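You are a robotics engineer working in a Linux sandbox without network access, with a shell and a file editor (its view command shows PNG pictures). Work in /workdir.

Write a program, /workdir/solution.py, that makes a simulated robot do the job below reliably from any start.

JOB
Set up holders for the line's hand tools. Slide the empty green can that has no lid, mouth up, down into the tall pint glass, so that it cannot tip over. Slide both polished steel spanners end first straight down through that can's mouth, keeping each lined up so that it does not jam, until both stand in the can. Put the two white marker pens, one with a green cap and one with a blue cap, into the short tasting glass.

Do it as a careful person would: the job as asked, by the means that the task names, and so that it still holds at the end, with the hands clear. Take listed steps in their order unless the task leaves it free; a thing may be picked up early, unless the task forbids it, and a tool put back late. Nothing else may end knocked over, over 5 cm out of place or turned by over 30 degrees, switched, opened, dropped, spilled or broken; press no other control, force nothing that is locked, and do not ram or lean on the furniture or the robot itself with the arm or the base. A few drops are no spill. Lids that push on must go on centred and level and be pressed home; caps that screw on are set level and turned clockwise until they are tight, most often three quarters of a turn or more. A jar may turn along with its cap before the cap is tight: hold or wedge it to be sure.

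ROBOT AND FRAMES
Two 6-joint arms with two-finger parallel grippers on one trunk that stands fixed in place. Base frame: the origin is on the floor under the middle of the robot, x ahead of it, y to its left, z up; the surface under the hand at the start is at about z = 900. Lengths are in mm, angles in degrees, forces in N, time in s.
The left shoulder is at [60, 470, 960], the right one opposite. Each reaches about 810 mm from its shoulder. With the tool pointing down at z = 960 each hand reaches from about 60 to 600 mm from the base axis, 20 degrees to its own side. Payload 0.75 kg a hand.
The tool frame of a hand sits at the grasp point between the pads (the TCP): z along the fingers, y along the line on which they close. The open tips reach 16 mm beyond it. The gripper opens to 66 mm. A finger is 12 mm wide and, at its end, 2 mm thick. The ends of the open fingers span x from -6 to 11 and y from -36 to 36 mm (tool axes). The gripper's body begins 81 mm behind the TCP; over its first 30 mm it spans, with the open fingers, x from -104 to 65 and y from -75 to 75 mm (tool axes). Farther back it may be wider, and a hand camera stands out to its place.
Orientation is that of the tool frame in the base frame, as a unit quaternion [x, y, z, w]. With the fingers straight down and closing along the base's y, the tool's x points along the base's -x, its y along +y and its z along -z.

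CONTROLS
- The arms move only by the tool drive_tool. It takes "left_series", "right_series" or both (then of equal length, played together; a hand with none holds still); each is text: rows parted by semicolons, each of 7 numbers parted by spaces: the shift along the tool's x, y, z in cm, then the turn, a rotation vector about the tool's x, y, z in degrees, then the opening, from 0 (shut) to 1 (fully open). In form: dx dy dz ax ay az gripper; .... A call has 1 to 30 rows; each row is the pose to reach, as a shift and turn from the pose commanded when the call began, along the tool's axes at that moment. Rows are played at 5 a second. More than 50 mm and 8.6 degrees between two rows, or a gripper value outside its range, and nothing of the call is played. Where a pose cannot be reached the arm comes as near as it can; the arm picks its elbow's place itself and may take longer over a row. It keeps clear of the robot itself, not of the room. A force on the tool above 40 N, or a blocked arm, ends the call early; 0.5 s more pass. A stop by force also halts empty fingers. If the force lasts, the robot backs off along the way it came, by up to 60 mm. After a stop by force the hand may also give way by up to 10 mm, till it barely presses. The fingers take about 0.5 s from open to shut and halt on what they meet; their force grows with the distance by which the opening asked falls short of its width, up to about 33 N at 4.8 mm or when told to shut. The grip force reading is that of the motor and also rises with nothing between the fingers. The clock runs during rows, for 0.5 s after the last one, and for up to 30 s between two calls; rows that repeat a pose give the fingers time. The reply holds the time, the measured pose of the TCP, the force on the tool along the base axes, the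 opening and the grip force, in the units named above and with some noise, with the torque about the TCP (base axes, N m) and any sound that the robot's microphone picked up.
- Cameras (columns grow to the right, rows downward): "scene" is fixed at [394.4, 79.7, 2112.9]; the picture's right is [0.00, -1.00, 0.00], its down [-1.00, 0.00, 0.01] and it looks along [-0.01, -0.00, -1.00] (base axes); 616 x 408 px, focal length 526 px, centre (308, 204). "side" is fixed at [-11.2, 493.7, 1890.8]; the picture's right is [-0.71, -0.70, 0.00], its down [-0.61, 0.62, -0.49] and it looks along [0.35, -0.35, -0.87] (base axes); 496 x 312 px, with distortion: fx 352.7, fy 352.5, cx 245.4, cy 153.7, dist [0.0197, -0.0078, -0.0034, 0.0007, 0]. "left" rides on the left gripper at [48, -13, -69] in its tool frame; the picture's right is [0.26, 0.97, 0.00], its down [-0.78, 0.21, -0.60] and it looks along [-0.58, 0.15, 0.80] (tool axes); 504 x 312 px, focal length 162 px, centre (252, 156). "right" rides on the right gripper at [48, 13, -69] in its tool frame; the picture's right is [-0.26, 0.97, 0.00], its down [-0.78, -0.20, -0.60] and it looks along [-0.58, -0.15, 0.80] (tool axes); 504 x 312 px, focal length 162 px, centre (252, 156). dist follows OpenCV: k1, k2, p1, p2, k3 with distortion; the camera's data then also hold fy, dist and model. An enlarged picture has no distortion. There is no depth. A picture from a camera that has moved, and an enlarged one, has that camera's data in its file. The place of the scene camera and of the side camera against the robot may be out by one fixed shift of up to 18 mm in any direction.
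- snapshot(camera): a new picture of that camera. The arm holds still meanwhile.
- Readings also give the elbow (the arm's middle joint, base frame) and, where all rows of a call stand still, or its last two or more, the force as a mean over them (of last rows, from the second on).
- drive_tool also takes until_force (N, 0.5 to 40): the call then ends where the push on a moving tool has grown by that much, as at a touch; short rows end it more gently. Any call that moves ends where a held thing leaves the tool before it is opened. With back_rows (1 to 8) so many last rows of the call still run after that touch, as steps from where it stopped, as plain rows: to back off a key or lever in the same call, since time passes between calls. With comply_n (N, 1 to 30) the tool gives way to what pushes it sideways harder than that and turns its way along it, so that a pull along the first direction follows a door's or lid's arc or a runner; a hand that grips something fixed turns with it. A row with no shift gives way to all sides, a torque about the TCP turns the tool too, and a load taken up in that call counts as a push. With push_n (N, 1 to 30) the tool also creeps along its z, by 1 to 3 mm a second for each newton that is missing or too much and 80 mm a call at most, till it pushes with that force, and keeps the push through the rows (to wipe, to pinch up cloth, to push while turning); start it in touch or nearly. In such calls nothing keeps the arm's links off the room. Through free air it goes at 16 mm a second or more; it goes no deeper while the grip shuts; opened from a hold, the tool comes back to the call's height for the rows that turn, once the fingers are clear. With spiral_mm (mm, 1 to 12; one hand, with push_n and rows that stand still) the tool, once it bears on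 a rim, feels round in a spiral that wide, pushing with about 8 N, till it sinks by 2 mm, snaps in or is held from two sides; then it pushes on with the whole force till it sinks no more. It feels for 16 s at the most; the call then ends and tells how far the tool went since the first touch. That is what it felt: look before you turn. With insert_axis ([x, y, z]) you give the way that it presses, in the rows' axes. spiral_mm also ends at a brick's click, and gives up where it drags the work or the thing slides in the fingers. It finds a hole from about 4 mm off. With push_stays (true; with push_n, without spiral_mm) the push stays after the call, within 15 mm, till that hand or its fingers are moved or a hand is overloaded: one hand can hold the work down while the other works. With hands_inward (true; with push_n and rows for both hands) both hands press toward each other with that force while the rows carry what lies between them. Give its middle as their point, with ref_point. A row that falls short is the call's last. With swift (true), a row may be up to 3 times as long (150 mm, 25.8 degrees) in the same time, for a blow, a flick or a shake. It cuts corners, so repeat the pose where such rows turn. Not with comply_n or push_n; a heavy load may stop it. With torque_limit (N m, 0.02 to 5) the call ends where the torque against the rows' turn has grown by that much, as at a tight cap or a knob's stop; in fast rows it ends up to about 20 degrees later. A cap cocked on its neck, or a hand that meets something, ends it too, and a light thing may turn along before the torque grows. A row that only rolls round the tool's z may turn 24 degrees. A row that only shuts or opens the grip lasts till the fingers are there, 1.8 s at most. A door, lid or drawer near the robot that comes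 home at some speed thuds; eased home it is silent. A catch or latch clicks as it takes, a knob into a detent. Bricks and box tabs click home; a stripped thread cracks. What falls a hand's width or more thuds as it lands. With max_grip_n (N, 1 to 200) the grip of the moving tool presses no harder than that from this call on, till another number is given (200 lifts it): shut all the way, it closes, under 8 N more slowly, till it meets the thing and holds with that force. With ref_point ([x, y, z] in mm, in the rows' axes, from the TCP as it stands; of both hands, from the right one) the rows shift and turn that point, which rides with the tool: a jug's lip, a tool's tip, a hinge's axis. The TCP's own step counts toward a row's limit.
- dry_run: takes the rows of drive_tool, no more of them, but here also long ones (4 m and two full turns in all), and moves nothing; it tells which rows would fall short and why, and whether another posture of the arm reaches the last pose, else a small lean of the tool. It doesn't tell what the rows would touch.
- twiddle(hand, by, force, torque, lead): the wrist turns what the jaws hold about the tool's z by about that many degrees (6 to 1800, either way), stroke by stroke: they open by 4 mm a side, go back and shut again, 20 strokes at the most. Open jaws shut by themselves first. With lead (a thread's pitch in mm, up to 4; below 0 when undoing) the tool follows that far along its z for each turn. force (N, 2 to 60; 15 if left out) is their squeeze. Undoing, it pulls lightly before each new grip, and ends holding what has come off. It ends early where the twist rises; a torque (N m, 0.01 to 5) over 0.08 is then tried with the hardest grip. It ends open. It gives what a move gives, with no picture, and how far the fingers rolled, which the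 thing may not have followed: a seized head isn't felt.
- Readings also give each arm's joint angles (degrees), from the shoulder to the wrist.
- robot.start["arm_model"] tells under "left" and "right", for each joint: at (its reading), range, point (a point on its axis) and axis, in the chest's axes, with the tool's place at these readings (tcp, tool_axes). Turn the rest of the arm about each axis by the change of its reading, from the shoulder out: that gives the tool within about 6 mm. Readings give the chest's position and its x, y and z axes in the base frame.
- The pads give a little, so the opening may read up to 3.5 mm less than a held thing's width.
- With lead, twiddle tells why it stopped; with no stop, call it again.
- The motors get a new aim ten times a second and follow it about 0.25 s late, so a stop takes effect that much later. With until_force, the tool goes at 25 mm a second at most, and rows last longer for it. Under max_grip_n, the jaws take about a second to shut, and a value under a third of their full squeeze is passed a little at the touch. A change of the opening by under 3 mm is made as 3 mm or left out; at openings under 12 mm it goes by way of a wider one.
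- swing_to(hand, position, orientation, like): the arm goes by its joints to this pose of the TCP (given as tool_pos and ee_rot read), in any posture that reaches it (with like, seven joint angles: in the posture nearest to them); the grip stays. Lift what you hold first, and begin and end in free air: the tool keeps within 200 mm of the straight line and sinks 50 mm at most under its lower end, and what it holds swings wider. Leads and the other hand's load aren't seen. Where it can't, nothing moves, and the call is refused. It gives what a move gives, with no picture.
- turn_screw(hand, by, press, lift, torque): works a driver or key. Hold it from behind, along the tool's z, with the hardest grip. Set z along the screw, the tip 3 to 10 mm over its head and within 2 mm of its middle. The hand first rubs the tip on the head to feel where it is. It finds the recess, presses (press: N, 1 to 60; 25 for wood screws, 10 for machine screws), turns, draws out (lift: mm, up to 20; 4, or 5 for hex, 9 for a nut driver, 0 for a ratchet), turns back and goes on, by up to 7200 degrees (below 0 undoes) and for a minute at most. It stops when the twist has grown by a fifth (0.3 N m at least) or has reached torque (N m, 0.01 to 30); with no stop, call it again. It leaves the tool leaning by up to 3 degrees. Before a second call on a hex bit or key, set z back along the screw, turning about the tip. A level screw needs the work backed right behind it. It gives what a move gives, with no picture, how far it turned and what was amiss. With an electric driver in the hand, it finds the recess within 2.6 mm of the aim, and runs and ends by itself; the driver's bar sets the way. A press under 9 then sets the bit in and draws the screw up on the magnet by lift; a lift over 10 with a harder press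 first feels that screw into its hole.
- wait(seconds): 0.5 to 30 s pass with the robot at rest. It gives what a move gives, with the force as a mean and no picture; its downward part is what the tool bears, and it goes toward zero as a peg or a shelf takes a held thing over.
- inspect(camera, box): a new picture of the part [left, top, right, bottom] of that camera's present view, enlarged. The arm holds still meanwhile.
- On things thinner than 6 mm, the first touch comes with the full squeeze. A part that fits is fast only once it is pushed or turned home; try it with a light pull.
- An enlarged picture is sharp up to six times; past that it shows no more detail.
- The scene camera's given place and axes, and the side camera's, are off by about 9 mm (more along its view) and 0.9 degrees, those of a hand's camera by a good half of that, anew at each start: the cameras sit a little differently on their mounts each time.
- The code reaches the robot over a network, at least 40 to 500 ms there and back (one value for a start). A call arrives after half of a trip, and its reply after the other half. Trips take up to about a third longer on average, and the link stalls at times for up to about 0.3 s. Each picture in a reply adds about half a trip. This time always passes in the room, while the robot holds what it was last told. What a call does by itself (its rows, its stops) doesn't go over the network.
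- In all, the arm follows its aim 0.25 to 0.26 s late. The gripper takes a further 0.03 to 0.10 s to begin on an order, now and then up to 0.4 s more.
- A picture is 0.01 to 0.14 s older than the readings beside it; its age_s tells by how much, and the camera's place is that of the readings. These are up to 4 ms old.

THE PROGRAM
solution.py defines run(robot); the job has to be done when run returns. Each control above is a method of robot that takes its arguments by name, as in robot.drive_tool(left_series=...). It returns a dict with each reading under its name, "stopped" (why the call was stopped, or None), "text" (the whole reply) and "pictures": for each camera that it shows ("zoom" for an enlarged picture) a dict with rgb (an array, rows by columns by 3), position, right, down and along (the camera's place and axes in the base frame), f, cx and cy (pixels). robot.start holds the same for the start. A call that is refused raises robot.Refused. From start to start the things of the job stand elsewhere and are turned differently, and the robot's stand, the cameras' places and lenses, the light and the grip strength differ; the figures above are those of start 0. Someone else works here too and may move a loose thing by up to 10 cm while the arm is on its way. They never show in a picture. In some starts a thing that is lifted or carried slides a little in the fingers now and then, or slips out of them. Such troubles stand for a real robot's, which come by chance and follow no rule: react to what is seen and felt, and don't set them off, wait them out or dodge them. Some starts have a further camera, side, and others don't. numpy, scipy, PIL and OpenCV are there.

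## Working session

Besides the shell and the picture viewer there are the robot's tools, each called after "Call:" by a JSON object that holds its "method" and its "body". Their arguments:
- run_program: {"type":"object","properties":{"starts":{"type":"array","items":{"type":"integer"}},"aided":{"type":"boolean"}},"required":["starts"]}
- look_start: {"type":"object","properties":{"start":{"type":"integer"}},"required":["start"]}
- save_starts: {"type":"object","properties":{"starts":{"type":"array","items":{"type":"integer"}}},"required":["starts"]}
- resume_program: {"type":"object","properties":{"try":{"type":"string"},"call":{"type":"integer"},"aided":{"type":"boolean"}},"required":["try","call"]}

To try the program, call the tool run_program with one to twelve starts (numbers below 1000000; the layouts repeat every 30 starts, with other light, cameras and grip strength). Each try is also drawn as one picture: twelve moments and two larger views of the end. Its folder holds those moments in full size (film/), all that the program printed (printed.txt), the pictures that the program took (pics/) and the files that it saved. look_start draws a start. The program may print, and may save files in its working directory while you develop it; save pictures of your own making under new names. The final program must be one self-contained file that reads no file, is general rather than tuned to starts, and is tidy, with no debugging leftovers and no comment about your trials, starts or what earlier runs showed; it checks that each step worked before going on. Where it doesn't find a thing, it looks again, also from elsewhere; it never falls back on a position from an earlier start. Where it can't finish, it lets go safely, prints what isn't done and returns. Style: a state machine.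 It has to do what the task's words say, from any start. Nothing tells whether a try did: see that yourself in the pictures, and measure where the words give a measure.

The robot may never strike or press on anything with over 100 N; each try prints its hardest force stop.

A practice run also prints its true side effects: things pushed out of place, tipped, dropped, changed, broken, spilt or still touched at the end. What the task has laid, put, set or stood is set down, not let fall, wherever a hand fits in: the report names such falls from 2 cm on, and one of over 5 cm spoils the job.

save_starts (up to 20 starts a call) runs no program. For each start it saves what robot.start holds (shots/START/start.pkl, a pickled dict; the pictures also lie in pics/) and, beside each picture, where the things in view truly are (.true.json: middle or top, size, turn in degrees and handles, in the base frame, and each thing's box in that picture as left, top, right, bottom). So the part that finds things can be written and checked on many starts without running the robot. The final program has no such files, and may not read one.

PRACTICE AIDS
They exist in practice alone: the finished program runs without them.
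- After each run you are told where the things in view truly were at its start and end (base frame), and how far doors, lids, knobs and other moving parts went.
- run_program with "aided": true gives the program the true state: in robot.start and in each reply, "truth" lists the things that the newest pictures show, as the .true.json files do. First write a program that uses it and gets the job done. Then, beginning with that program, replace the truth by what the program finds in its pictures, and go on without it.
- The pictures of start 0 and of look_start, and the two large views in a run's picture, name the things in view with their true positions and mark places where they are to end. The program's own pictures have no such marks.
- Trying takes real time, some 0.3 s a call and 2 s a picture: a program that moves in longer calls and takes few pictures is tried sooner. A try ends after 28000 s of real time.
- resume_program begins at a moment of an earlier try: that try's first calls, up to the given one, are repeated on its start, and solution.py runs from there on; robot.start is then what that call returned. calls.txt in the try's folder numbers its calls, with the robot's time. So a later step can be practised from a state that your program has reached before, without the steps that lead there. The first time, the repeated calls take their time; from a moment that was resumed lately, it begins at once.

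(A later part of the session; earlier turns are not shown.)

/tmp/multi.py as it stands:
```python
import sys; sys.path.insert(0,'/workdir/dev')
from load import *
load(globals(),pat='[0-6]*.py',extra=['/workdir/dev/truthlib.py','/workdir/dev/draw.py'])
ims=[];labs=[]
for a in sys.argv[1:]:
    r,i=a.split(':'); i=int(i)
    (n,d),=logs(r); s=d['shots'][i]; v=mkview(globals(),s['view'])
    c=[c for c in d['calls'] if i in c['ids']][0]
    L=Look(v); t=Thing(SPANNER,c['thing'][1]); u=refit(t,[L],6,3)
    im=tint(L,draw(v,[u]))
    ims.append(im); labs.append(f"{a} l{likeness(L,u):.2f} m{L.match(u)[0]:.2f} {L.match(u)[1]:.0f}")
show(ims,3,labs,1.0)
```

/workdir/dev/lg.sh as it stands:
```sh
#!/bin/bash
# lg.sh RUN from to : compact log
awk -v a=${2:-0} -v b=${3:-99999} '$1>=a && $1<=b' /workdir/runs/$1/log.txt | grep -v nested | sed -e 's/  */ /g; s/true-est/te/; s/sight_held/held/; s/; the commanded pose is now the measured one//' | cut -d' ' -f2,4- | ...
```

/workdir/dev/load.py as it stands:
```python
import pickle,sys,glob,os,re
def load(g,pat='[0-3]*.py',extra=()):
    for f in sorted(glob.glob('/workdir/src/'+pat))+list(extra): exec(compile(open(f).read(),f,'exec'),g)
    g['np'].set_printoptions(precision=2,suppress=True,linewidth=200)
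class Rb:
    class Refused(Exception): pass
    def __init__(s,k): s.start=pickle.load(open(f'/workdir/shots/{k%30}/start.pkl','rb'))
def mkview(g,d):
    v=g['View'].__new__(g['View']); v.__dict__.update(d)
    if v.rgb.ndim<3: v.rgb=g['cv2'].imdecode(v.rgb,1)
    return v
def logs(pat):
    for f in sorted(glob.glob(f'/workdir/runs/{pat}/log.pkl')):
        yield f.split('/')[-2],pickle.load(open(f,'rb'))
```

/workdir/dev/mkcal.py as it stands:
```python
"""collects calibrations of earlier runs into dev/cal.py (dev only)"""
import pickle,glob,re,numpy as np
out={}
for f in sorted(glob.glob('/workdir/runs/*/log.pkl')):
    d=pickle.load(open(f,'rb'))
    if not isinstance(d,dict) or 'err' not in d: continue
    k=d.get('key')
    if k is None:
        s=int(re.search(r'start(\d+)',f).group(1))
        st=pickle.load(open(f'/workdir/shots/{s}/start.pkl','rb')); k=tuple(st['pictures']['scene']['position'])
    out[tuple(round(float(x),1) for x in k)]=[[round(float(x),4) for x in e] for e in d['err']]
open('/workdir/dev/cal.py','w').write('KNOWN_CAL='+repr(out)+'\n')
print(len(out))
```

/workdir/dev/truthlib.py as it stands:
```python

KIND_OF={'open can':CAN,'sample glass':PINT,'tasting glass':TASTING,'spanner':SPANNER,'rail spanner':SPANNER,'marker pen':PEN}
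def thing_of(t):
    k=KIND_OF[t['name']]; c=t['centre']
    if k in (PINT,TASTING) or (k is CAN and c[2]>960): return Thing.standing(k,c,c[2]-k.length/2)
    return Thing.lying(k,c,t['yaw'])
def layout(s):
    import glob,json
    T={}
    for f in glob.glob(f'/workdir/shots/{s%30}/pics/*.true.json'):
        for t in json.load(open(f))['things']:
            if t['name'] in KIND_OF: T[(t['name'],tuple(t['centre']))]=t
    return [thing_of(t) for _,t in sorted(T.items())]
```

Call:
{"method": "run_program", "body": {"starts": [102,103,104,105,106,107,108,109,110,111,112,113], "aided": true}}

```text
start 102: the program ran to its end; ended at 667 s after 414 calls; force stops 0; side effects: none; picture: runs/036_start102/film.png
truly, at the start (base frame, mm): open can middle [484.0, 158.0, 977.0], turned -82.0 degrees; sample glass middle [560.0, 259.0, 975.0], turned -82.0 degrees; spanner middle [468.0, 324.0, 904.0], turned -98.0 degrees; rail spanner middle [305.0, 266.0, 904.0], turned -63.0 degrees; marker pen middle [443.0, -120.0, 909.0], turned -1.0 degrees; tasting glass middle [517.0, 46.0, 946.0], turned -159.0 degrees; marker pen middle [305.0, 28.0, 909.0], turned -130.0 degrees; can tab middle [535.0, -519.0, 1054.0], turned to -0.0 degrees (shut 0.0, open 85.0); can tab middle [520.0, -630.0, 1054.0], turned to -0.0 degrees (shut 0.0, open 85.0); pilsner can middle [524.0, -520.0, 978.0], turned -85.0 degrees; can tab middle [608.0, -552.0, 1099.0], turned to -0.0 degrees (shut 0.0, open 85.0); dark ale can middle [524.0, -640.0, 978.0], turned -50.0 degrees; dark ale can middle [612.0, -561.0, 1023.0], turned 28.0 degrees; red stop button middle [600.0, -417.0, 967.0], slid to -0.0 (shut 0.0, open 5.0); dark ale can middle [612.0, -628.0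, 1023.0], turned -3.0 degrees; green start button middle [600.0, -343.0, 967.0], slid to -0.0 (shut 0.0, open 5.0)
truly, at the end (base frame, mm): open can middle [559.0, 261.0, 1024.0], turned -94.0 degrees; sample glass middle [560.0, 259.0, 975.0], turned -82.0 degrees; spanner middle [568.0, 254.0, 1038.0], turned 169.0 degrees; rail spanner middle [547.0, 270.0, 1037.0], turned -72.0 degrees; marker pen middle [537.0, 33.0, 980.0], turned 149.0 degrees; tasting glass middle [517.0, 46.0, 946.0], turned -159.0 degrees; marker pen middle [508.0, 54.0, 980.0], turned -25.0 degrees; can tab middle [535.0, -519.0, 1054.0], turned to -0.0 degrees (shut 0.0, open 85.0); can tab middle [520.0, -630.0, 1054.0], turned to -0.0 degrees (shut 0.0, open 85.0); pilsner can middle [524.0, -520.0, 978.0], turned -85.0 degrees; can tab middle [608.0, -552.0, 1099.0], turned to -0.0 degrees (shut 0.0, open 85.0); dark ale can middle [524.0, -640.0, 978.0], turned -50.0 degrees; dark ale can middle [612.0, -561.0, 1023.0], turned 28.0 degrees; red stop button middle [600.0, -417.0, 967.0], slid to -0.0 (shut 0.0, open 5.0); dark ale can middle [612.0, -628.0, 1023.0], turned -3.0 degrees; green start button middle [600.0, -343.0, 967.0], slid to -0.0 (shut 0.0, open 5.0)
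truly, parts that move: can tab turns from 0 (shut) to 85 (open) degrees: -0 at the start, -0 to -0 on the way, -0 at the end; can tab turns from 0 (shut) to 85 (open) degrees: -0 at the start, -0 to -0 on the way, -0 at the end; can tab turns from 0 (shut) to 85 (open) degrees: -0 at the start, -0 to -0 on the way, -0 at the end; red stop button slides from 0 (shut) to 5 (open) mm: -0 at the start, -0 to -0 on the way, -0 at the end; green start button slides from 0 (shut) to 5 (open) mm: -0 at the start, -0 to -0 on the way, -0 at the end; speed dial turns from -60 (shut) to 60 (open) degrees: 0 at the start, 0 to 0 on the way, 0 at the end; emergency stop slides from 0 (shut) to 7 (open) mm: 0 at the start, 0 to 0 on the way, 0 at the end; can tab turns from 0 (shut) to 85 (open) degrees: -0 at the start, -0 to -0 on the way, -0 at the end
done
clock 666 real 761

start 103: the program ran to its end; ended at 661 s after 416 calls; force stops 0; side effects: none; picture: runs/036_start103/film.png
truly, at the start (base frame, mm): open can middle [486.0, 41.0, 977.0], turned -25.0 degrees; sample glass middle [550.0, 167.0, 975.0], turned -55.0 degrees; spanner middle [465.0, 313.0, 904.0], turned -7.0 degrees; rail spanner middle [321.0, 162.0, 904.0], turned -120.0 degrees; marker pen middle [454.0, -231.0, 909.0], turned -88.0 degrees; tasting glass middle [563.0, -170.0, 946.0], turned -98.0 degrees; marker pen middle [299.0, -2.0, 909.0], turned -176.0 degrees; pilsner can middle [524.0, -670.0, 978.0], turned -85.0 degrees; green start button middle [600.0, -493.0, 967.0], slid to -0.0 (shut 0.0, open 5.0); red stop button middle [600.0, -567.0, 967.0], slid to -0.0 (shut 0.0, open 5.0); speed dial middle [663.0, -496.0, 971.0], turned to 0.0 degrees (shut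 -60.0, open 60.0); batch card middle [600.0, -360.0, 901.0], turned 0.0 degrees; emergency stop middle [665.0, -574.0, 985.0], slid to 0.0 (shut 0.0, open 7.0); dark ale can middle [612.0, -711.0, 1023.0], turned 28.0 degrees; dark ale can middle [524.0, -790.0, 978.0], turned -50.0 degrees
truly, at the end (base frame, mm): open can middle [548.0, 170.0, 1023.0], turned -14.0 degrees; sample glass middle [550.0, 167.0, 975.0], turned -55.0 degrees; spanner middle [554.0, 163.0, 1036.0], turned 138.0 degrees; rail spanner middle [531.0, 173.0, 1036.0], turned 20.0 degrees; marker pen middle [581.0, -189.0, 979.0], turned -49.0 degrees; tasting glass middle [563.0, -170.0, 946.0], turned -98.0 degrees; marker pen middle [552.0, -167.0, 980.0], turned 80.0 degrees; pilsner can middle [524.0, -670.0, 978.0], turned -85.0 degrees; green start button middle [600.0, -493.0, 967.0], slid to -0.0 (shut 0.0, open 5.0); red stop button middle [600.0, -567.0, 967.0], slid to -0.0 (shut 0.0, open 5.0); speed dial middle [663.0, -496.0, 971.0], turned to 0.0 degrees (shut -60.0, open 60.0); batch card middle [600.0, -360.0, 901.0], turned 0.0 degrees; dark ale can middle [612.0, -711.0, 1023.0], turned 28.0 degrees; emergency stop middle [665.0, -574.0, 985.0], slid to 0.0 (shut 0.0, open 7.0); dark ale can middle [524.0, -790.0, 978.0], turned -50.0 degrees
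truly, parts that move: green start button slides from 0 (shut) to 5 (open) mm: -0 at the start, -0 to -0 on the way, -0 at the end; red stop button slides from 0 (shut) to 5 (open) mm: -0 at the start, -0 to -0 on the way, -0 at the end; speed dial turns from -60 (shut) to 60 (open) degrees: 0 at the start, 0 to 0 on the way, 0 at the end; emergency stop slides from 0 (shut) to 7 (open) mm: 0 at the start, 0 to 0 on the way, 0 at the end; can tab turns from 0 (shut) to 85 (open) degrees: -0 at the start, -0 to -0 on the way, -0 at the end
done
clock 659 real 775

start 104: the program ran to its end; ended at 785 s after 482 calls; force stops 0; side effects: none; picture: runs/036_start104/film.png
truly, at the start (base frame, mm): open can middle [549.0, 150.0, 977.0], turned -90.0 degrees; sample glass middle [623.0, 267.0, 975.0], turned -147.0 degrees; spanner middle [449.0, 311.0, 904.0], turned 59.0 degrees; rail spanner middle [307.0, 230.0, 904.0], turned 128.0 degrees; marker pen middle [486.0, -124.0, 909.0], turned -62.0 degrees; tasting glass middle [647.0, -47.0, 946.0], turned -23.0 degrees; marker pen middle [441.0, 121.0, 909.0], turned 73.0 degrees; can tab middle [535.0, -519.0, 1054.0], turned to -0.0 degrees (shut 0.0, open 85.0); can tab middle [520.0, -630.0, 1054.0], turned to -0.0 degrees (shut 0.0, open 85.0); pilsner can middle [524.0, -520.0, 978.0], turned -85.0 degrees; can tab middle [608.0, -552.0, 1099.0], turned to -0.0 degrees (shut 0.0, open 85.0); dark ale can middle [524.0, -640.0, 978.0], turned -50.0 degrees; can tab middle [601.0, -628.0, 1099.0], turned to -0.0 degrees (shut 0.0, open 85.0); dark ale can middle [612.0, -561.0, 1023.0], turned 28.0 degrees; red stop button middle [600.0, -417.0, 967.0], slid to -0.0 (shut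 0.0, open 5.0); dark ale can middle [612.0, -628.0, 1023.0], turned -3.0 degrees
truly, at the end (base frame, mm): open can middle [620.0, 263.0, 1024.0], turned -79.0 degrees; sample glass middle [621.0, 266.0, 975.0], turned -147.0 degrees; spanner middle [617.0, 259.0, 1036.0], turned 175.0 degrees; rail spanner middle [629.0, 258.0, 1037.0], turned 161.0 degrees; marker pen middle [664.0, -67.0, 979.0], turned -51.0 degrees; tasting glass middle [647.0, -47.0, 946.0], turned -23.0 degrees; marker pen middle [638.0, -40.0, 980.0], turned -83.0 degrees; can tab middle [535.0, -519.0, 1054.0], turned to -0.0 degrees (shut 0.0, open 85.0); can tab middle [520.0, -630.0, 1054.0], turned to -0.0 degrees (shut 0.0, open 85.0); pilsner can middle [524.0, -520.0, 978.0], turned -85.0 degrees; can tab middle [608.0, -552.0, 1099.0], turned to -0.0 degrees (shut 0.0, open 85.0); dark ale can middle [524.0, -640.0, 978.0], turned -50.0 degrees; can tab middle [601.0, -628.0, 1099.0], turned to -0.0 degrees (shut 0.0, open 85.0); dark ale can middle [612.0, -561.0, 1023.0], turned 28.0 degrees; red stop button middle [600.0, -417.0, 967.0], slid to -0.0 (shut 0.0, open 5.0); dark ale can middle [612.0, -628.0, 1023.0], turned -3.0 degrees
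truly, parts that move: can tab turns from 0 (shut) to 85 (open) degrees: -0 at the start, -0 to -0 on the way, -0 at the end; can tab turns from 0 (shut) to 85 (open) degrees: -0 at the start, -0 to -0 on the way, -0 at the end; can tab turns from 0 (shut) to 85 (open) degrees: -0 at the start, -0 to -0 on the way, -0 at the end; can tab turns from 0 (shut) to 85 (open) degrees: -0 at the start, -0 to -0 on the way, -0 at the end; red stop button slides from 0 (shut) to 5 (open) mm: -0 at the start, -0 to -0 on the way, -0 at the end; green start button slides from 0 (shut) to 5 (open) mm: -0 at the start, -0 to -0 on the way, -0 at the end; speed dial turns from -60 (shut) to 60 (open) degrees: 0 at the start, 0 to 0 on the way, 0 at the end; emergency stop slides from 0 (shut) to 7 (open) mm: 0 at the start, 0 to 0 on the way, 0 at the end
grasp: the right arm was stopped: stopped in row 7 (right hand): the held thing left the tool; the commanded pose is now the measured one
done
clock 782 real 892

start 105: the program ran to its end; ended at 687 s after 424 calls; force stops 0; side effects: none; picture: runs/036_start105/film.png
truly, at the start (base frame, mm): open can middle [406.0, -9.0, 977.0], turned 178.0 degrees; sample glass middle [587.0, 176.0, 975.0], turned -16.0 degrees; spanner middle [366.0, 266.0, 904.0], turned 117.0 degrees; rail spanner middle [314.0, 105.0, 904.0], turned -35.0 degrees; marker pen middle [399.0, -147.0, 909.0], turned 124.0 degrees; tasting glass middle [572.0, -130.0, 946.0], turned -80.0 degrees; marker pen middle [297.0, -188.0, 909.0], turned -118.0 degrees; can tab middle [535.0, -669.0, 1054.0], turned to -0.0 degrees (shut 0.0, open 85.0); pilsner can middle [524.0, -670.0, 978.0], turned -85.0 degrees; green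 start button middle [600.0, -493.0, 967.0], slid to -0.0 (shut 0.0, open 5.0); red stop button middle [600.0, -567.0, 967.0], slid to -0.0 (shut 0.0, open 5.0); speed dial middle [663.0, -496.0, 971.0], turned to 0.0 degrees (shut -60.0, open 60.0); batch card middle [600.0, -360.0, 901.0], turned 0.0 degrees; emergency stop middle [665.0, -574.0, 985.0], slid to 0.0 (shut 0.0, open 7.0); dark ale can middle [612.0, -711.0, 1023.0], turned 28.0 degrees
truly, at the end (base frame, mm): open can middle [587.0, 178.0, 1023.0], turned -134.0 degrees; sample glass middle [587.0, 177.0, 975.0], turned -16.0 degrees; spanner middle [597.0, 173.0, 1036.0], turned 174.0 degrees; rail spanner middle [582.0, 174.0, 1035.0], turned 123.0 degrees; marker pen middle [588.0, -146.0, 979.0], turned 135.0 degrees; tasting glass middle [572.0, -130.0, 946.0], turned -80.0 degrees; marker pen middle [562.0, -120.0, 980.0], turned 3.0 degrees; can tab middle [535.0, -669.0, 1054.0], turned to -0.0 degrees (shut 0.0, open 85.0); pilsner can middle [524.0, -670.0, 978.0], turned -85.0 degrees; green start button middle [600.0, -493.0, 967.0], slid to -0.0 (shut 0.0, open 5.0); red stop button middle [600.0, -567.0, 967.0], slid to -0.0 (shut 0.0, open 5.0); speed dial middle [663.0, -496.0, 971.0], turned to 0.0 degrees (shut -60.0, open 60.0); batch card middle [600.0, -360.0, 901.0], turned 0.0 degrees; dark ale can middle [612.0, -711.0, 1023.0], turned 28.0 degrees; emergency stop middle [665.0, -574.0, 985.0], slid to 0.0 (shut 0.0, open 7.0)
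truly, parts that move: can tab turns from 0 (shut) to 85 (open) degrees: -0 at the start, -0 to -0 on the way, -0 at the end; green start button slides from 0 (shut) to 5 (open) mm: -0 at the start, -0 to -0 on the way, -0 at the end; red stop button slides from 0 (shut) to 5 (open) mm: -0 at the start, -0 to -0 on the way, -0 at the end; speed dial turns from -60 (shut) to 60 (open) degrees: 0 at the start, 0 to 0 on the way, 0 at the end; emergency stop slides from 0 (shut) to 7 (open) mm: 0 at the start, 0 to 0 on the way, 0 at the end
done
clock 686 real 789

start 106: the program ran to its end; ended at 794 s after 432 calls; force stops 0; side effects: none; picture: runs/036_start106/film.png
truly, at the start (base frame, mm): open can middle [470.0, 55.0, 977.0], turned 15.0 degrees; sample glass middle [584.0, 211.0, 975.0], turned 131.0 degrees; spanner middle [486.0, 285.0, 904.0], turned -91.0 degrees; rail spanner middle [353.0, 246.0, 904.0], turned -32.0 degrees; marker pen middle [427.0, -251.0, 909.0], turned -25.0 degrees; tasting glass middle [579.0, -35.0, 946.0], turned -73.0 degrees; marker pen middle [387.0, 15.0, 909.0], turned -89.0 degrees; can tab middle [585.0, -619.0, 1054.0], turned to -0.0 degrees (shut 0.0, open 85.0); pilsner can middle [574.0, -620.0, 978.0], turned -85.0 degrees; green start button middle [650.0, -443.0, 967.0], slid to -0.0 (shut 0.0, open 5.0); red stop button middle [650.0, -517.0, 967.0], slid to -0.0 (shut 0.0, open 5.0); dark ale can middle [574.0, -740.0, 978.0], turned -50.0 degrees; dark ale can middle [662.0, -661.0, 1023.0], turned 28.0 degrees
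truly, at the end (base frame, mm): open can middle [584.0, 209.0, 1024.0], turned 37.0 degrees; sample glass middle [584.0, 211.0, 975.0], turned 131.0 degrees; spanner middle [594.0, 205.0, 1037.0], turned 154.0 degrees; rail spanner middle [570.0, 213.0, 1037.0], turned -109.0 degrees; marker pen middle [597.0, -49.0, 979.0], turned 140.0 degrees; tasting glass middle [579.0, -35.0, 946.0], turned -73.0 degrees; marker pen middle [574.0, -24.0, 980.0], turned 163.0 degrees; can tab middle [585.0, -619.0, 1054.0], turned to -0.0 degrees (shut 0.0, open 85.0); pilsner can middle [574.0, -620.0, 978.0], turned -85.0 degrees; green start button middle [650.0, -443.0, 967.0], slid to -0.0 (shut 0.0, open 5.0); red stop button middle [650.0, -517.0, 967.0], slid to -0.0 (shut 0.0, open 5.0); dark ale can middle [574.0, -740.0, 978.0], turned -50.0 degrees; dark ale can middle [662.0, -661.0, 1023.0], turned 28.0 degrees
truly, parts that move: can tab turns from 0 (shut) to 85 (open) degrees: -0 at the start, -0 to -0 on the way, -0 at the end; green start button slides from 0 (shut) to 5 (open) mm: -0 at the start, -0 to -0 on the way, -0 at the end; red stop button slides from 0 (shut) to 5 (open) mm: -0 at the start, -0 to -0 on the way, -0 at the end; speed dial turns from -60 (shut) to 60 (open) degrees: 0 at the start, 0 to 0 on the way, 0 at the end; emergency stop slides from 0 (shut) to 7 (open) mm: 0 at the start, 0 to 0 on the way, 0 at the end
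done
clock 789 real 863

start 107: the program ran to its end; ended at 847 s after 559 calls; force stops 0; side effects: none; picture: runs/036_start107/film.png
truly, at the start (base frame, mm): open can middle [458.0, 86.0, 977.0], turned -51.0 degrees; sample glass middle [701.0, 153.0, 975.0], turned -93.0 degrees; spanner middle [505.0, 346.0, 904.0], turned -86.0 degrees; rail spanner middle [411.0, 311.0, 904.0], turned -113.0 degrees; marker pen middle [438.0, -209.0, 909.0], turned 130.0 degrees; tasting glass middle [657.0, -151.0, 946.0], turned -168.0 degrees; marker pen middle [412.0, -48.0, 909.0], turned -178.0 degrees; can tab middle [635.0, -619.0, 1054.0], turned to -0.0 degrees (shut 0.0, open 85.0); pilsner can middle [624.0, -620.0, 978.0], turned -85.0 degrees; green start button middle [700.0, -443.0, 967.0], slid to -0.0 (shut 0.0, open 5.0); red stop button middle [700.0, -517.0, 967.0], slid to -0.0 (shut 0.0, open 5.0)
truly, at the end (base frame, mm): open can middle [699.0, 153.0, 1024.0], turned -59.0 degrees; sample glass middle [702.0, 154.0, 975.0], turned -93.0 degrees; spanner middle [687.0, 155.0, 1036.0], turned -169.0 degrees; rail spanner middle [693.0, 145.0, 1036.0], turned -52.0 degrees; marker pen middle [664.0, -172.0, 979.0], turned 107.0 degrees; tasting glass middle [658.0, -151.0, 946.0], turned -168.0 degrees; marker pen middle [662.0, -137.0, 980.0], turned -7.0 degrees; pilsner can middle [624.0, -620.0, 978.0], turned -85.0 degrees; green start button middle [700.0, -443.0, 967.0], slid to -0.0 (shut 0.0, open 5.0); red stop button middle [700.0, -517.0, 967.0], slid to -0.0 (shut 0.0, open 5.0)
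truly, parts that move: can tab turns from 0 (shut) to 85 (open) degrees: -0 at the start, -0 to -0 on the way, -0 at the end; green start button slides from 0 (shut) to 5 (open) mm: -0 at the start, -0 to -0 on the way, -0 at the end; red stop button slides from 0 (shut) to 5 (open) mm: -0 at the start, -0 to -0 on the way, -0 at the end; speed dial turns from -60 (shut) to 60 (open) degrees: 0 at the start, 0 to 0 on the way, 0 at the end; emergency stop slides from 0 (shut) to 7 (open) mm: 0 at the start, 0 to 0 on the way, 0 at the end
spanner: it takes another way in
spanner: it takes another way in
spanner: it takes another way in
spanner: it takes another way in
done
clock 846 real 1205

start 108: the program ran to its end; ended at 842 s after 462 calls; force stops 0; side effects: none; picture: runs/036_start108/film.png
truly, at the start (base frame, mm): open can middle [419.0, 22.0, 977.0], turned 116.0 degrees; sample glass middle [651.0, 218.0, 975.0], turned 143.0 degrees; spanner middle [471.0, 340.0, 904.0], turned 14.0 degrees; rail spanner middle [293.0, 220.0, 904.0], turned 60.0 degrees; marker pen middle [491.0, -172.0, 909.0], turned -114.0 degrees; tasting glass middle [637.0, -44.0, 946.0], turned -97.0 degrees; marker pen middle [365.0, -214.0, 909.0], turned 151.0 degrees; can tab middle [535.0, -619.0, 1054.0], turned to -0.0 degrees (shut 0.0, open 85.0); pilsner can middle [524.0, -620.0, 978.0], turned -85.0 degrees; can tab middle [520.0, -730.0, 1054.0], turned to -0.0 degrees (shut 0.0, open 85.0); green start button middle [600.0, -443.0, 967.0], slid to -0.0 (shut 0.0, open 5.0); red stop button middle [600.0, -517.0, 967.0], slid to -0.0 (shut 0.0, open 5.0); can tab middle [608.0, -652.0, 1099.0], turned to -0.0 degrees (shut 0.0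, open 85.0); dark ale can middle [612.0, -661.0, 1023.0], turned 28.0 degrees; dark ale can middle [524.0, -740.0, 978.0], turned -50.0 degrees; emergency stop middle [665.0, -524.0, 985.0], slid to 0.0 (shut 0.0, open 7.0)
truly, at the end (base frame, mm): open can middle [650.0, 216.0, 1024.0], turned 176.0 degrees; sample glass middle [651.0, 218.0, 975.0], turned 143.0 degrees; spanner middle [659.0, 211.0, 1037.0], turned 158.0 degrees; rail spanner middle [648.0, 206.0, 1036.0], turned 144.0 degrees; marker pen middle [645.0, -69.0, 979.0], turned -73.0 degrees; tasting glass middle [637.0, -44.0, 946.0], turned -97.0 degrees; marker pen middle [624.0, -37.0, 980.0], turned 21.0 degrees; can tab middle [535.0, -619.0, 1054.0], turned to -0.0 degrees (shut 0.0, open 85.0); pilsner can middle [524.0, -620.0, 978.0], turned -85.0 degrees; can tab middle [520.0, -730.0, 1054.0], turned to -0.0 degrees (shut 0.0, open 85.0); green start button middle [600.0, -443.0, 967.0], slid to -0.0 (shut 0.0, open 5.0); red stop button middle [600.0, -517.0, 967.0], slid to -0.0 (shut 0.0, open 5.0); can tab middle [608.0, -652.0, 1099.0], turned to -0.0 degrees (shut 0.0, open 85.0); dark ale can middle [612.0, -661.0, 1023.0], turned 28.0 degrees; dark ale can middle [524.0, -740.0, 978.0], turned -50.0 degrees; emergency stop middle [665.0, -524.0, 985.0], slid to 0.0 (shut 0.0, open 7.0)
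truly, parts that move: can tab turns from 0 (shut) to 85 (open) degrees: -0 at the start, -0 to -0 on the way, -0 at the end; can tab turns from 0 (shut) to 85 (open) degrees: -0 at the start, -0 to -0 on the way, -0 at the end; green start button slides from 0 (shut) to 5 (open) mm: -0 at the start, -0 to -0 on the way, -0 at the end; red stop button slides from 0 (shut) to 5 (open) mm: -0 at the start, -0 to -0 on the way, -0 at the end; can tab turns from 0 (shut) to 85 (open) degrees: -0 at the start, -0 to -0 on the way, -0 at the end; emergency stop slides from 0 (shut) to 7 (open) mm: 0 at the start, 0 to 0 on the way, 0 at the end; speed dial turns from -60 (shut) to 60 (open) degrees: 0 at the start, 0 to 0 on the way, 0 at the end; can tab turns from 0 (shut) to 85 (open) degrees: -0 at the start, -0 to -0 on the way, -0 at the end
carry: the right arm was stopped: stopped in row 6 (right hand): the held thing left the tool; the commanded pose is now the measured one
grasp: the right arm was stopped: stopped in row 7 (right hand): the held thing left the tool; the commanded pose is now the measured one
done
clock 840 real 907

start 109: the program ran to its end; ended at 734 s after 478 calls; force stops 0; side effects: none; picture: runs/036_start109/film.png
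truly, at the start (base frame, mm): open can middle [546.0, -25.0, 977.0], turned 85.0 degrees; sample glass middle [651.0, 274.0, 975.0], turned -144.0 degrees; spanner middle [527.0, 135.0, 904.0], turned -71.0 degrees; rail spanner middle [379.0, 159.0, 904.0], turned -19.0 degrees; marker pen middle [522.0, -232.0, 909.0], turned -146.0 degrees; tasting glass middle [657.0, -219.0, 946.0], turned 79.0 degrees; marker pen middle [448.0, -53.0, 909.0], turned -101.0 degrees; can tab middle [585.0, -669.0, 1054.0], turned to -0.0 degrees (shut 0.0, open 85.0); pilsner can middle [574.0, -670.0, 978.0], turned -85.0 degrees; green start button middle [650.0, -493.0, 967.0], slid to -0.0 (shut 0.0, open 5.0); red stop button middle [650.0, -567.0, 967.0], slid to -0.0 (shut 0.0, open 5.0); batch card middle [650.0, -360.0, 901.0], turned 0.0 degrees
truly, at the end (base frame, mm): open can middle [652.0, 273.0, 1024.0], turned 137.0 degrees; sample glass middle [651.0, 274.0, 975.0], turned -144.0 degrees; spanner middle [645.0, 267.0, 1036.0], turned 135.0 degrees; rail spanner middle [660.0, 266.0, 1037.0], turned 152.0 degrees; marker pen middle [651.0, -208.0, 980.0], turned 98.0 degrees; tasting glass middle [657.0, -219.0, 946.0], turned 79.0 degrees; marker pen middle [672.0, -240.0, 979.0], turned -53.0 degrees; can tab middle [585.0, -669.0, 1054.0], turned to -0.0 degrees (shut 0.0, open 85.0); pilsner can middle [574.0, -670.0, 978.0], turned -85.0 degrees; green start button middle [650.0, -493.0, 967.0], slid to -0.0 (shut 0.0, open 5.0); red stop button middle [650.0, -567.0, 967.0], slid to -0.0 (shut 0.0, open 5.0)
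truly, parts that move: can tab turns from 0 (shut) to 85 (open) degrees: -0 at the start, -0 to -0 on the way, -0 at the end; green start button slides from 0 (shut) to 5 (open) mm: -0 at the start, -0 to -0 on the way, -0 at the end; red stop button slides from 0 (shut) to 5 (open) mm: -0 at the start, -0 to -0 on the way, -0 at the end; speed dial turns from -60 (shut) to 60 (open) degrees: 0 at the start, 0 to 0 on the way, 0 at the end; emergency stop slides from 0 (shut) to 7 (open) mm: 0 at the start, 0 to 0 on the way, 0 at the end
approach: the spanner is no longer where it was
done
clock 733 real 839

start 110: the program ran to its end; ended at 731 s after 458 calls; force stops 0; side effects: none; picture: runs/036_start110/film.png
truly, at the start (base frame, mm): open can middle [408.0, -5.0, 977.0], turned -160.0 degrees; sample glass middle [610.0, 220.0, 975.0], turned -29.0 degrees; spanner middle [507.0, 362.0, 904.0], turned -171.0 degrees; rail spanner middle [382.0, 360.0, 904.0], turned 91.0 degrees; marker pen middle [545.0, -63.0, 909.0], turned -17.0 degrees; tasting glass middle [679.0, -95.0, 946.0], turned 19.0 degrees; marker pen middle [366.0, -156.0, 909.0], turned -157.0 degrees; can tab middle [585.0, -619.0, 1054.0], turned to -0.0 degrees (shut 0.0, open 85.0); pilsner can middle [574.0, -620.0, 978.0], turned -85.0 degrees; green start button middle [650.0, -443.0, 967.0], slid to -0.0 (shut 0.0, open 5.0); red stop button middle [650.0, -517.0, 967.0], slid to -0.0 (shut 0.0, open 5.0); can tab middle [658.0, -652.0, 1099.0], turned to -0.0 degrees (shut 0.0, open 85.0); dark ale can middle [574.0, -740.0, 978.0], turned -50.0 degrees; dark ale can middle [662.0, -661.0, 1023.0], turned 28.0 degrees
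truly, at the end (base frame, mm): open can middle [611.0, 220.0, 1024.0], turned -127.0 degrees; sample glass middle [610.0, 220.0, 975.0], turned -29.0 degrees; spanner middle [610.0, 223.0, 1037.0], turned -28.0 degrees; rail spanner middle [618.0, 213.0, 1037.0], turned 143.0 degrees; marker pen middle [667.0, -80.0, 979.0], turned 54.0 degrees; tasting glass middle [679.0, -95.0, 946.0], turned 19.0 degrees; marker pen middle [685.0, -117.0, 979.0], turned 108.0 degrees; can tab middle [585.0, -619.0, 1054.0], turned to -0.0 degrees (shut 0.0, open 85.0); pilsner can middle [574.0, -620.0, 978.0], turned -85.0 degrees; green start button middle [650.0, -443.0, 967.0], slid to -0.0 (shut 0.0, open 5.0); red stop button middle [650.0, -517.0, 967.0], slid to -0.0 (shut 0.0, open 5.0); can tab middle [658.0, -652.0, 1099.0], turned to -0.0 degrees (shut 0.0, open 85.0); dark ale can middle [574.0, -740.0, 978.0], turned -50.0 degrees; dark ale can middle [662.0, -661.0, 1023.0], turned 28.0 degrees
truly, parts that move: can tab turns from 0 (shut) to 85 (open) degrees: -0 at the start, -0 to -0 on the way, -0 at the end; green start button slides from 0 (shut) to 5 (open) mm: -0 at the start, -0 to -0 on the way, -0 at the end; red stop button slides from 0 (shut) to 5 (open) mm: -0 at the start, -0 to -0 on the way, -0 at the end; can tab turns from 0 (shut) to 85 (open) degrees: -0 at the start, -0 to -0 on the way, -0 at the end; speed dial turns from -60 (shut) to 60 (open) degrees: 0 at the start, 0 to 0 on the way, 0 at the end; can tab turns from 0 (shut) to 85 (open) degrees: -0 at the start, -0 to -0 on the way, -0 at the end; emergency stop slides from 0 (shut) to 7 (open) mm: 0 at the start, 0 to 0 on the way, 0 at the end
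done
clock 729 real 824

start 111: the program ran to its end; ended at 997 s after 663 calls; force stops 0; side effects: none; picture: runs/036_start111/film.png
truly, at the start (base frame, mm): open can middle [539.0, 0.0, 977.0], turned -90.0 degrees; sample glass middle [649.0, 92.0, 975.0], turned -128.0 degrees; spanner middle [475.0, 183.0, 904.0], turned 80.0 degrees; rail spanner middle [372.0, 148.0, 904.0], turned 107.0 degrees; marker pen middle [480.0, -180.0, 909.0], turned -110.0 degrees; tasting glass middle [646.0, -269.0, 946.0], turned 71.0 degrees; marker pen middle [409.0, -86.0, 909.0], turned -76.0 degrees; can tab middle [535.0, -669.0, 1054.0], turned to -0.0 degrees (shut 0.0, open 85.0); pilsner can middle [524.0, -670.0, 978.0], turned -85.0 degrees; green start button middle [600.0, -493.0, 967.0], slid to -0.0 (shut 0.0, open 5.0); red stop button middle [600.0, -567.0, 967.0], slid to -0.0 (shut 0.0, open 5.0); can tab middle [520.0, -780.0, 1054.0], turned to -0.0 degrees (shut 0.0, open 85.0); speed dial middle [663.0, -496.0, 971.0], turned to 0.0 degrees (shut -60.0, open 60.0); batch card middle [600.0, -360.0, 901.0], turned 0.0 degrees; emergency stop middle [665.0, -574.0, 985.0], slid to 0.0 (shut 0.0, open 7.0); dark ale can middle [612.0, -711.0, 1023.0], turned 28.0 degrees
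truly, at the end (base frame, mm): open can middle [649.0, 92.0, 1024.0], turned -108.0 degrees; sample glass middle [649.0, 92.0, 975.0], turned -128.0 degrees; spanner middle [398.0, 203.0, 904.0], turned 78.0 degrees; rail spanner middle [658.0, 87.0, 1037.0], turned 161.0 degrees; marker pen middle [658.0, -291.0, 979.0], turned -61.0 degrees; tasting glass middle [646.0, -269.0, 946.0], turned 71.0 degrees; marker pen middle [639.0, -257.0, 980.0], turned -9.0 degrees; can tab middle [535.0, -669.0, 1054.0], turned to -0.0 degrees (shut 0.0, open 85.0); pilsner can middle [524.0, -670.0, 978.0], turned -85.0 degrees; green start button middle [600.0, -493.0, 967.0], slid to -0.0 (shut 0.0, open 5.0); red stop button middle [600.0, -567.0, 967.0], slid to -0.0 (shut 0.0, open 5.0); can tab middle [520.0, -780.0, 1054.0], turned to -0.0 degrees (shut 0.0, open 85.0); speed dial middle [663.0, -496.0, 971.0], turned to 0.0 degrees (shut -60.0, open 60.0); batch card middle [600.0, -360.0, 901.0], turned 0.0 degrees; emergency stop middle [665.0, -574.0, 985.0], slid to 0.0 (shut 0.0, open 7.0); dark ale can middle [612.0, -711.0, 1023.0], turned 28.0 degrees
truly, parts that move: can tab turns from 0 (shut) to 85 (open) degrees: -0 at the start, -0 to -0 on the way, -0 at the end; green start button slides from 0 (shut) to 5 (open) mm: -0 at the start, -0 to -0 on the way, -0 at the end; red stop button slides from 0 (shut) to 5 (open) mm: -0 at the start, -0 to -0 on the way, -0 at the end; can tab turns from 0 (shut) to 85 (open) degrees: -0 at the start, -0 to -0 on the way, -0 at the end; speed dial turns from -60 (shut) to 60 (open) degrees: 0 at the start, 0 to 0 on the way, 0 at the end; emergency stop slides from 0 (shut) to 7 (open) mm: 0 at the start, 0 to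 0 on the way, 0 at the end; can tab turns from 0 (shut) to 85 (open) degrees: -0 at the start, -0 to -0 on the way, -0 at the end
approach: the spanner is no longer where it was
approach: the spanner is no longer where it was
approach: the spanner is no longer where it was
approach: the spanner is no longer where it was
approach: the spanner is no longer where it was
approach: the spanner is no longer where it was
approach: the spanner is no longer where it was
approach: the spanner is no longer where it was
not done: 1 spanner(s) not in the can
clock 994 real 1172

start 112: the program ran to its end; ended at 689 s after 433 calls; force stops 0; side effects: none; picture: runs/036_start112/film.png
truly, at the start (base frame, mm): open can middle [395.0, 37.0, 977.0], turned -65.0 degrees; sample glass middle [536.0, 204.0, 975.0], turned -145.0 degrees; spanner middle [410.0, 227.0, 904.0], turned 70.0 degrees; rail spanner middle [276.0, 213.0, 904.0], turned -106.0 degrees; marker pen middle [358.0, -248.0, 909.0], turned -73.0 degrees; tasting glass middle [573.0, -16.0, 946.0], turned 39.0 degrees; marker pen middle [267.0, -84.0, 909.0], turned -86.0 degrees; can tab middle [535.0, -619.0, 1054.0], turned to -0.0 degrees (shut 0.0, open 85.0); pilsner can middle [524.0, -620.0, 978.0], turned -85.0 degrees; green start button middle [600.0, -443.0, 967.0], slid to -0.0 (shut 0.0, open 5.0); red stop button middle [600.0, -517.0, 967.0], slid to -0.0 (shut 0.0, open 5.0); can tab middle [608.0, -652.0, 1099.0], turned to -0.0 degrees (shut 0.0, open 85.0); dark ale can middle [612.0, -661.0, 1023.0], turned 28.0 degrees; dark ale can middle [524.0, -740.0, 978.0], turned -50.0 degrees; emergency stop middle [665.0, -524.0, 985.0], slid to 0.0 (shut 0.0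, open 7.0); speed dial middle [663.0, -446.0, 971.0], turned to 0.0 degrees (shut -60.0, open 60.0)
truly, at the end (base frame, mm): open can middle [534.0, 203.0, 1023.0], turned -41.0 degrees; sample glass middle [536.0, 205.0, 975.0], turned -145.0 degrees; spanner middle [532.0, 194.0, 1036.0], turned 63.0 degrees; rail spanner middle [521.0, 204.0, 1037.0], turned -141.0 degrees; marker pen middle [591.0, -31.0, 979.0], turned 140.0 degrees; tasting glass middle [573.0, -16.0, 946.0], turned 39.0 degrees; marker pen middle [562.0, -8.0, 980.0], turned -63.0 degrees; can tab middle [535.0, -619.0, 1054.0], turned to -0.0 degrees (shut 0.0, open 85.0); pilsner can middle [524.0, -620.0, 978.0], turned -85.0 degrees; green start button middle [600.0, -443.0, 967.0], slid to -0.0 (shut 0.0, open 5.0); red stop button middle [600.0, -517.0, 967.0], slid to -0.0 (shut 0.0, open 5.0); can tab middle [608.0, -652.0, 1099.0], turned to -0.0 degrees (shut 0.0, open 85.0); dark ale can middle [612.0, -661.0, 1023.0], turned 28.0 degrees; dark ale can middle [524.0, -740.0, 978.0], turned -50.0 degrees; emergency stop middle [665.0, -524.0, 985.0], slid to 0.0 (shut 0.0, open 7.0); speed dial middle [663.0, -446.0, 971.0], turned to 0.0 degrees (shut -60.0, open 60.0)
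truly, parts that move: can tab turns from 0 (shut) to 85 (open) degrees: -0 at the start, -0 to -0 on the way, -0 at the end; green start button slides from 0 (shut) to 5 (open) mm: -0 at the start, -0 to -0 on the way, -0 at the end; red stop button slides from 0 (shut) to 5 (open) mm: -0 at the start, -0 to -0 on the way, -0 at the end; can tab turns from 0 (shut) to 85 (open) degrees: -0 at the start, -0 to -0 on the way, -0 at the end; emergency stop slides from 0 (shut) to 7 (open) mm: 0 at the start, 0 to 0 on the way, 0 at the end; speed dial turns from -60 (shut) to 60 (open) degrees: 0 at the start, 0 to 0 on the way, 0 at the end; can tab turns from 0 (shut) to 85 (open) degrees: -0 at the start, -0 to -0 on the way, -0 at the end
approach: the pen is no longer where it was
done
clock 687 real 780

start 113: the program ran to its end; ended at 948 s after 457 calls; force stops 0; side effects: none; picture: runs/036_start113/film.png
truly, at the start (base frame, mm): open can middle [479.0, -15.0, 977.0], turned -43.0 degrees; sample glass middle [611.0, 223.0, 975.0], turned 120.0 degrees; spanner middle [393.0, 283.0, 904.0], turned -77.0 degrees; rail spanner middle [280.0, 314.0, 904.0], turned -72.0 degrees; marker pen middle [390.0, -129.0, 909.0], turned -99.0 degrees; tasting glass middle [533.0, -144.0, 946.0], turned 170.0 degrees; marker pen middle [310.0, 30.0, 909.0], turned 1.0 degrees; can tab middle [535.0, -569.0, 1054.0], turned to -0.0 degrees (shut 0.0, open 85.0); pilsner can middle [524.0, -570.0, 978.0], turned -85.0 degrees; can tab middle [608.0, -602.0, 1099.0], turned to -0.0 degrees (shut 0.0, open 85.0); red stop button middle [600.0, -467.0, 967.0], slid to -0.0 (shut 0.0, open 5.0); green start button middle [600.0, -393.0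, 967.0], slid to -0.0 (shut 0.0, open 5.0); dark ale can middle [524.0, -690.0, 978.0], turned -50.0 degrees; dark ale can middle [612.0, -611.0, 1023.0], turned 28.0 degrees; can tab middle [601.0, -678.0, 1099.0], turned to -0.0 degrees (shut 0.0, open 85.0); dark ale can middle [612.0, -678.0, 1023.0], turned -3.0 degrees
truly, at the end (base frame, mm): open can middle [611.0, 222.0, 1024.0], turned 9.0 degrees; sample glass middle [611.0, 223.0, 975.0], turned 120.0 degrees; spanner middle [605.0, 214.0, 1037.0], turned 107.0 degrees; rail spanner middle [621.0, 215.0, 1037.0], turned 162.0 degrees; marker pen middle [551.0, -161.0, 979.0], turned -45.0 degrees; tasting glass middle [533.0, -144.0, 946.0], turned 170.0 degrees; marker pen middle [524.0, -135.0, 980.0], turned 32.0 degrees; can tab middle [535.0, -569.0, 1054.0], turned to -0.0 degrees (shut 0.0, open 85.0); pilsner can middle [524.0, -570.0, 978.0], turned -85.0 degrees; can tab middle [608.0, -602.0, 1099.0], turned to -0.0 degrees (shut 0.0, open 85.0); red stop button middle [600.0, -467.0, 967.0], slid to -0.0 (shut 0.0, open 5.0); dark ale can middle [524.0, -690.0, 978.0], turned -50.0 degrees; green start button middle [600.0, -393.0, 967.0], slid to -0.0 (shut 0.0, open 5.0); dark ale can middle [612.0, -611.0, 1023.0], turned 28.0 degrees; can tab middle [601.0, -678.0, 1099.0], turned to -0.0 degrees (shut 0.0, open 85.0); dark ale can middle [612.0, -678.0, 1023.0], turned -3.0 degrees
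truly, parts that move: can tab turns from 0 (shut) to 85 (open) degrees: -0 at the start, -0 to -0 on the way, -0 at the end; can tab turns from 0 (shut) to 85 (open) degrees: -0 at the start, -0 to -0 on the way, -0 at the end; red stop button slides from 0 (shut) to 5 (open) mm: -0 at the start, -0 to -0 on the way, -0 at the end; green start button slides from 0 (shut) to 5 (open) mm: -0 at the start, -0 to -0 on the way, -0 at the end; can tab turns from 0 (shut) to 85 (open) degrees: -0 at the start, -0 to -0 on the way, -0 at the end; speed dial turns from -60 (shut) to 60 (open) degrees: 0 at the start, 0 to 0 on the way, 0 at the end; emergency stop slides from 0 (shut) to 7 (open) mm: 0 at the start, 0 to 0 on the way, 0 at the end; can tab turns from 0 (shut) to 85 (open) degrees: -0 at the start, -0 to -0 on the way, -0 at the end
approach: the spanner is no longer where it was
done
clock 941 real 1013
```

```bash
cd /workdir && python3 dev/mkcal.py; dev/lg.sh 036_start111 135 480 | grep -v -e " off " -e "held " | cut -c1-140 | head -90
```

```text
74
141 search 19 [('tas', 0.76), ('pen', 0.63), ('pen', 0.59), ('spa', 0.55), ('spa', 0.55), ('pin', 0.46), ('can', 0.46)] missing []
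141 SURVEY 
141 PEER 
141 CHOOSE spanner left top -1 pitch 90 cost 0.0 down 0
144 sight [20] spa m[0.38] d[0. 0. 0.] a0 te [ 0.5 -0.3 -0.5] tilt 1
150 sight [21] spa m[0.35] d[-0.2 -0.9 0. ] a0 te [ 0.7 0.6 -0.5] tilt 1
153 APPROACH miss [-0.5 -0.4 -0.2] op 39.7 F [-3.6, 6.1, -6.2]
155 GRASP miss [-1.4 -0.8 0. ] op 18.0 F [-5.1, 7.3, -9.4]
160 sight [22, 23] can m[0.41, 0.46] d[-0.1 0.1 0. ] a0 te [ 1.6 0.1 -0.1] tilt 0
163 CARRY yaw -21 lane [0. 0. 0.] drop 2 cost 2.2 wrist 19 look 79
167 sight [25, 26] can m[0.4, 0.44] d[0. 0. 0.] a0 te [ 1.6 0.1 -0.1] tilt 0
175 sight [29, 30] can m[0.4, 0.46] d[0. 0. 0.] a0 te [ 1.6 0.1 -0.1] tilt 0
182 sight [33, 34] can m[0.39, 0.46] d[0. 0. 0.] a0 te [ 1.6 0.1 -0.1] tilt 0
182 ALIGN yaw -21 lane [0. 0. 0.] drop 0 cost 2.3 wrist 19 look 79
199 INSERT lags [-2, -4, -2, -3, -2, -3, -4, -2, -3, -4, -3, -4, -5, -3, -6, -3, -5] op 18.0 miss [ 0.9 -0.2 -5.4]
202 RELEASE 
206 sight [36, 37] can m[0.38, 0.41] d[ 0.4 -0.3 -0.4] a0 te [1.2 0.4 0.2] tilt 0
206 glints_in 113
206 VERIFY 
217 search 38 [('tas', 0.77), ('pen', 0.63), ('pen', 0.59), ('spa', 0.55), ('pin', 0.45), ('can', 0.44)] missing []
217 SURVEY 
217 PEER 
217 CHOOSE spanner left top -1 pitch 106 cost 0.4 down 16
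220 sight [39] spa m[0.43] d[0.4 1.1 0. ] a1 te [ 0.3 -0.5 -0.5] tilt 1
227 sight [40] NONE spanner
228 sight [41] NONE spanner
228 PRINT approach: the spanner is no longer where it was
228 APPROACH miss [0.5 0.5 0.7] op 40.0 F [17.1, -13.5, 1.3]
231 RECOVER 
242 search 42 [('tas', 0.77), ('pen', 0.63), ('pen', 0.59), ('pin', 0.45), ('can', 0.44), ('spa', 0.59)] missing []
242 SURVEY 
242 PEER 
242 CHOOSE spanner left top -1 pitch 106 cost 0.4 down 16
245 sight [43] spa m[0.41] d[-1.1 -3.3 0. ] a1 te [ 1.9 4.5 -0.5] tilt 1
253 sight [44] NONE spanner
254 sight [45] NONE spanner
254 PRINT approach: the spanner is no longer where it was
254 APPROACH miss [ 0.2 0.1 -1.8] op 40.0 F [5.9, -4.0, -2.2]
257 RECOVER 
268 search 46 [('tas', 0.76), ('pen', 0.63), ('pen', 0.59), ('pin', 0.45), ('can', 0.43), ('spa', 0.59)] missing []
268 SURVEY 
268 PEER 
268 CHOOSE spanner left top -1 pitch 106 cost 0.4 down 16
271 sight [47] spa m[0.43] d[-1.2 -3.4 0. ] a1 te [ 1.9 4.5 -0.5] tilt 1
277 sight [48] NONE spanner
278 sight [49] NONE spanner
278 PRINT approach: the spanner is no longer where it was
278 APPROACH miss [-0.3 -0.4 0.5] op 40.0 F [-6.3, 6.9, -2.3]
281 RECOVER 
292 search 50 [('tas', 0.76), ('pen', 0.63), ('pen', 0.6), ('pin', 0.45), ('can', 0.44), ('spa', 0.59)] missing []
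292 SURVEY 
292 PEER 
292 CHOOSE spanner left top -1 pitch 106 cost 0.4 down 16
295 sight [51] spa m[0.43] d[-1. -2.8 0. ] a1 te [ 1.8 3.9 -0.5] tilt 1
300 sight [52] NONE spanner
301 sight [53] NONE spanner
301 PRINT approach: the spanner is no longer where it was
301 APPROACH miss [-0.8 -0.1 -0.6] op 40.0 F [1.3, -1.0, 2.2]
304 RECOVER 
315 search 54 [('tas', 0.77), ('pen', 0.63), ('pen', 0.59), ('pin', 0.45), ('can', 0.44), ('spa', 0.59)] missing []
315 SURVEY 
315 PEER 
315 CHOOSE spanner left top -1 pitch 106 cost 0.4 down 16
318 sight [55] spa m[0.42] d[-1. -3.1 0. ] a1 te [ 1.7 4.3 -0.5] tilt 1
323 sight [56] NONE spanner
324 sight [57] NONE spanner
324 PRINT approach: the spanner is no longer where it was
324 APPROACH miss [-0.3 0.3 -1.1] op 40.0 F [0.4, -0.5, 1.6]
327 RECOVER 
338 search 58 [('tas', 0.76), ('pen', 0.63), ('pen', 0.59), ('pin', 0.45), ('can', 0.44), ('spa', 0.59)] missing []
338 SURVEY 
338 PEER 
338 CHOOSE spanner left top -1 pitch 106 cost 0.4 down 16
341 sight [59] spa m[0.44] d[-0.9 -3.3 0. ] a1 te [ 1.7 4.5 -0.5] tilt 1
347 sight [60] NONE spanner
348 sight [61] NONE spanner
348 PRINT approach: the spanner is no longer where it was
348 APPROACH miss [-0.8 -0.4 -0.6] op 40.0 F [-4.2, 5.0, 0.0]
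351 RECOVER 
362 search 62 [('tas', 0.77), ('pen', 0.63), ('pen', 0.6), ('pin', 0.45), ('can', 0.44), ('spa', 0.59)] missing []
362 SURVEY 
362 PEER 
362 CHOOSE spanner left top -1 pitch 106 cost 0.4 down 16
365 sight [63] spa m[0.46] d[-1.2 -2.8 0. ] a1 te [ 2. 3.9 -0.5] tilt 1
370 sight [64] NONE spanner
371 sight [65] NONE spanner
371 PRINT approach: the spanner is no longer where it was
371 APPROACH miss [-0.1 -0.2 -1. ] op 40.0 F [-8.7, 7.2, -2.9]
374 RECOVER 
385 search 66 [('tas', 0.77), ('pen', 0.63), ('pen', 0.59), ('pin', 0.45), ('can', 0.44), ('spa', 0.59)] missing []
```

```bash
cd /workdir && python3 /tmp/multi.py 036_start111:39 036_start111:40 036_start111:41 036_start111:43 036_start111:44 036_start111:45
```

```text
(no output)
```

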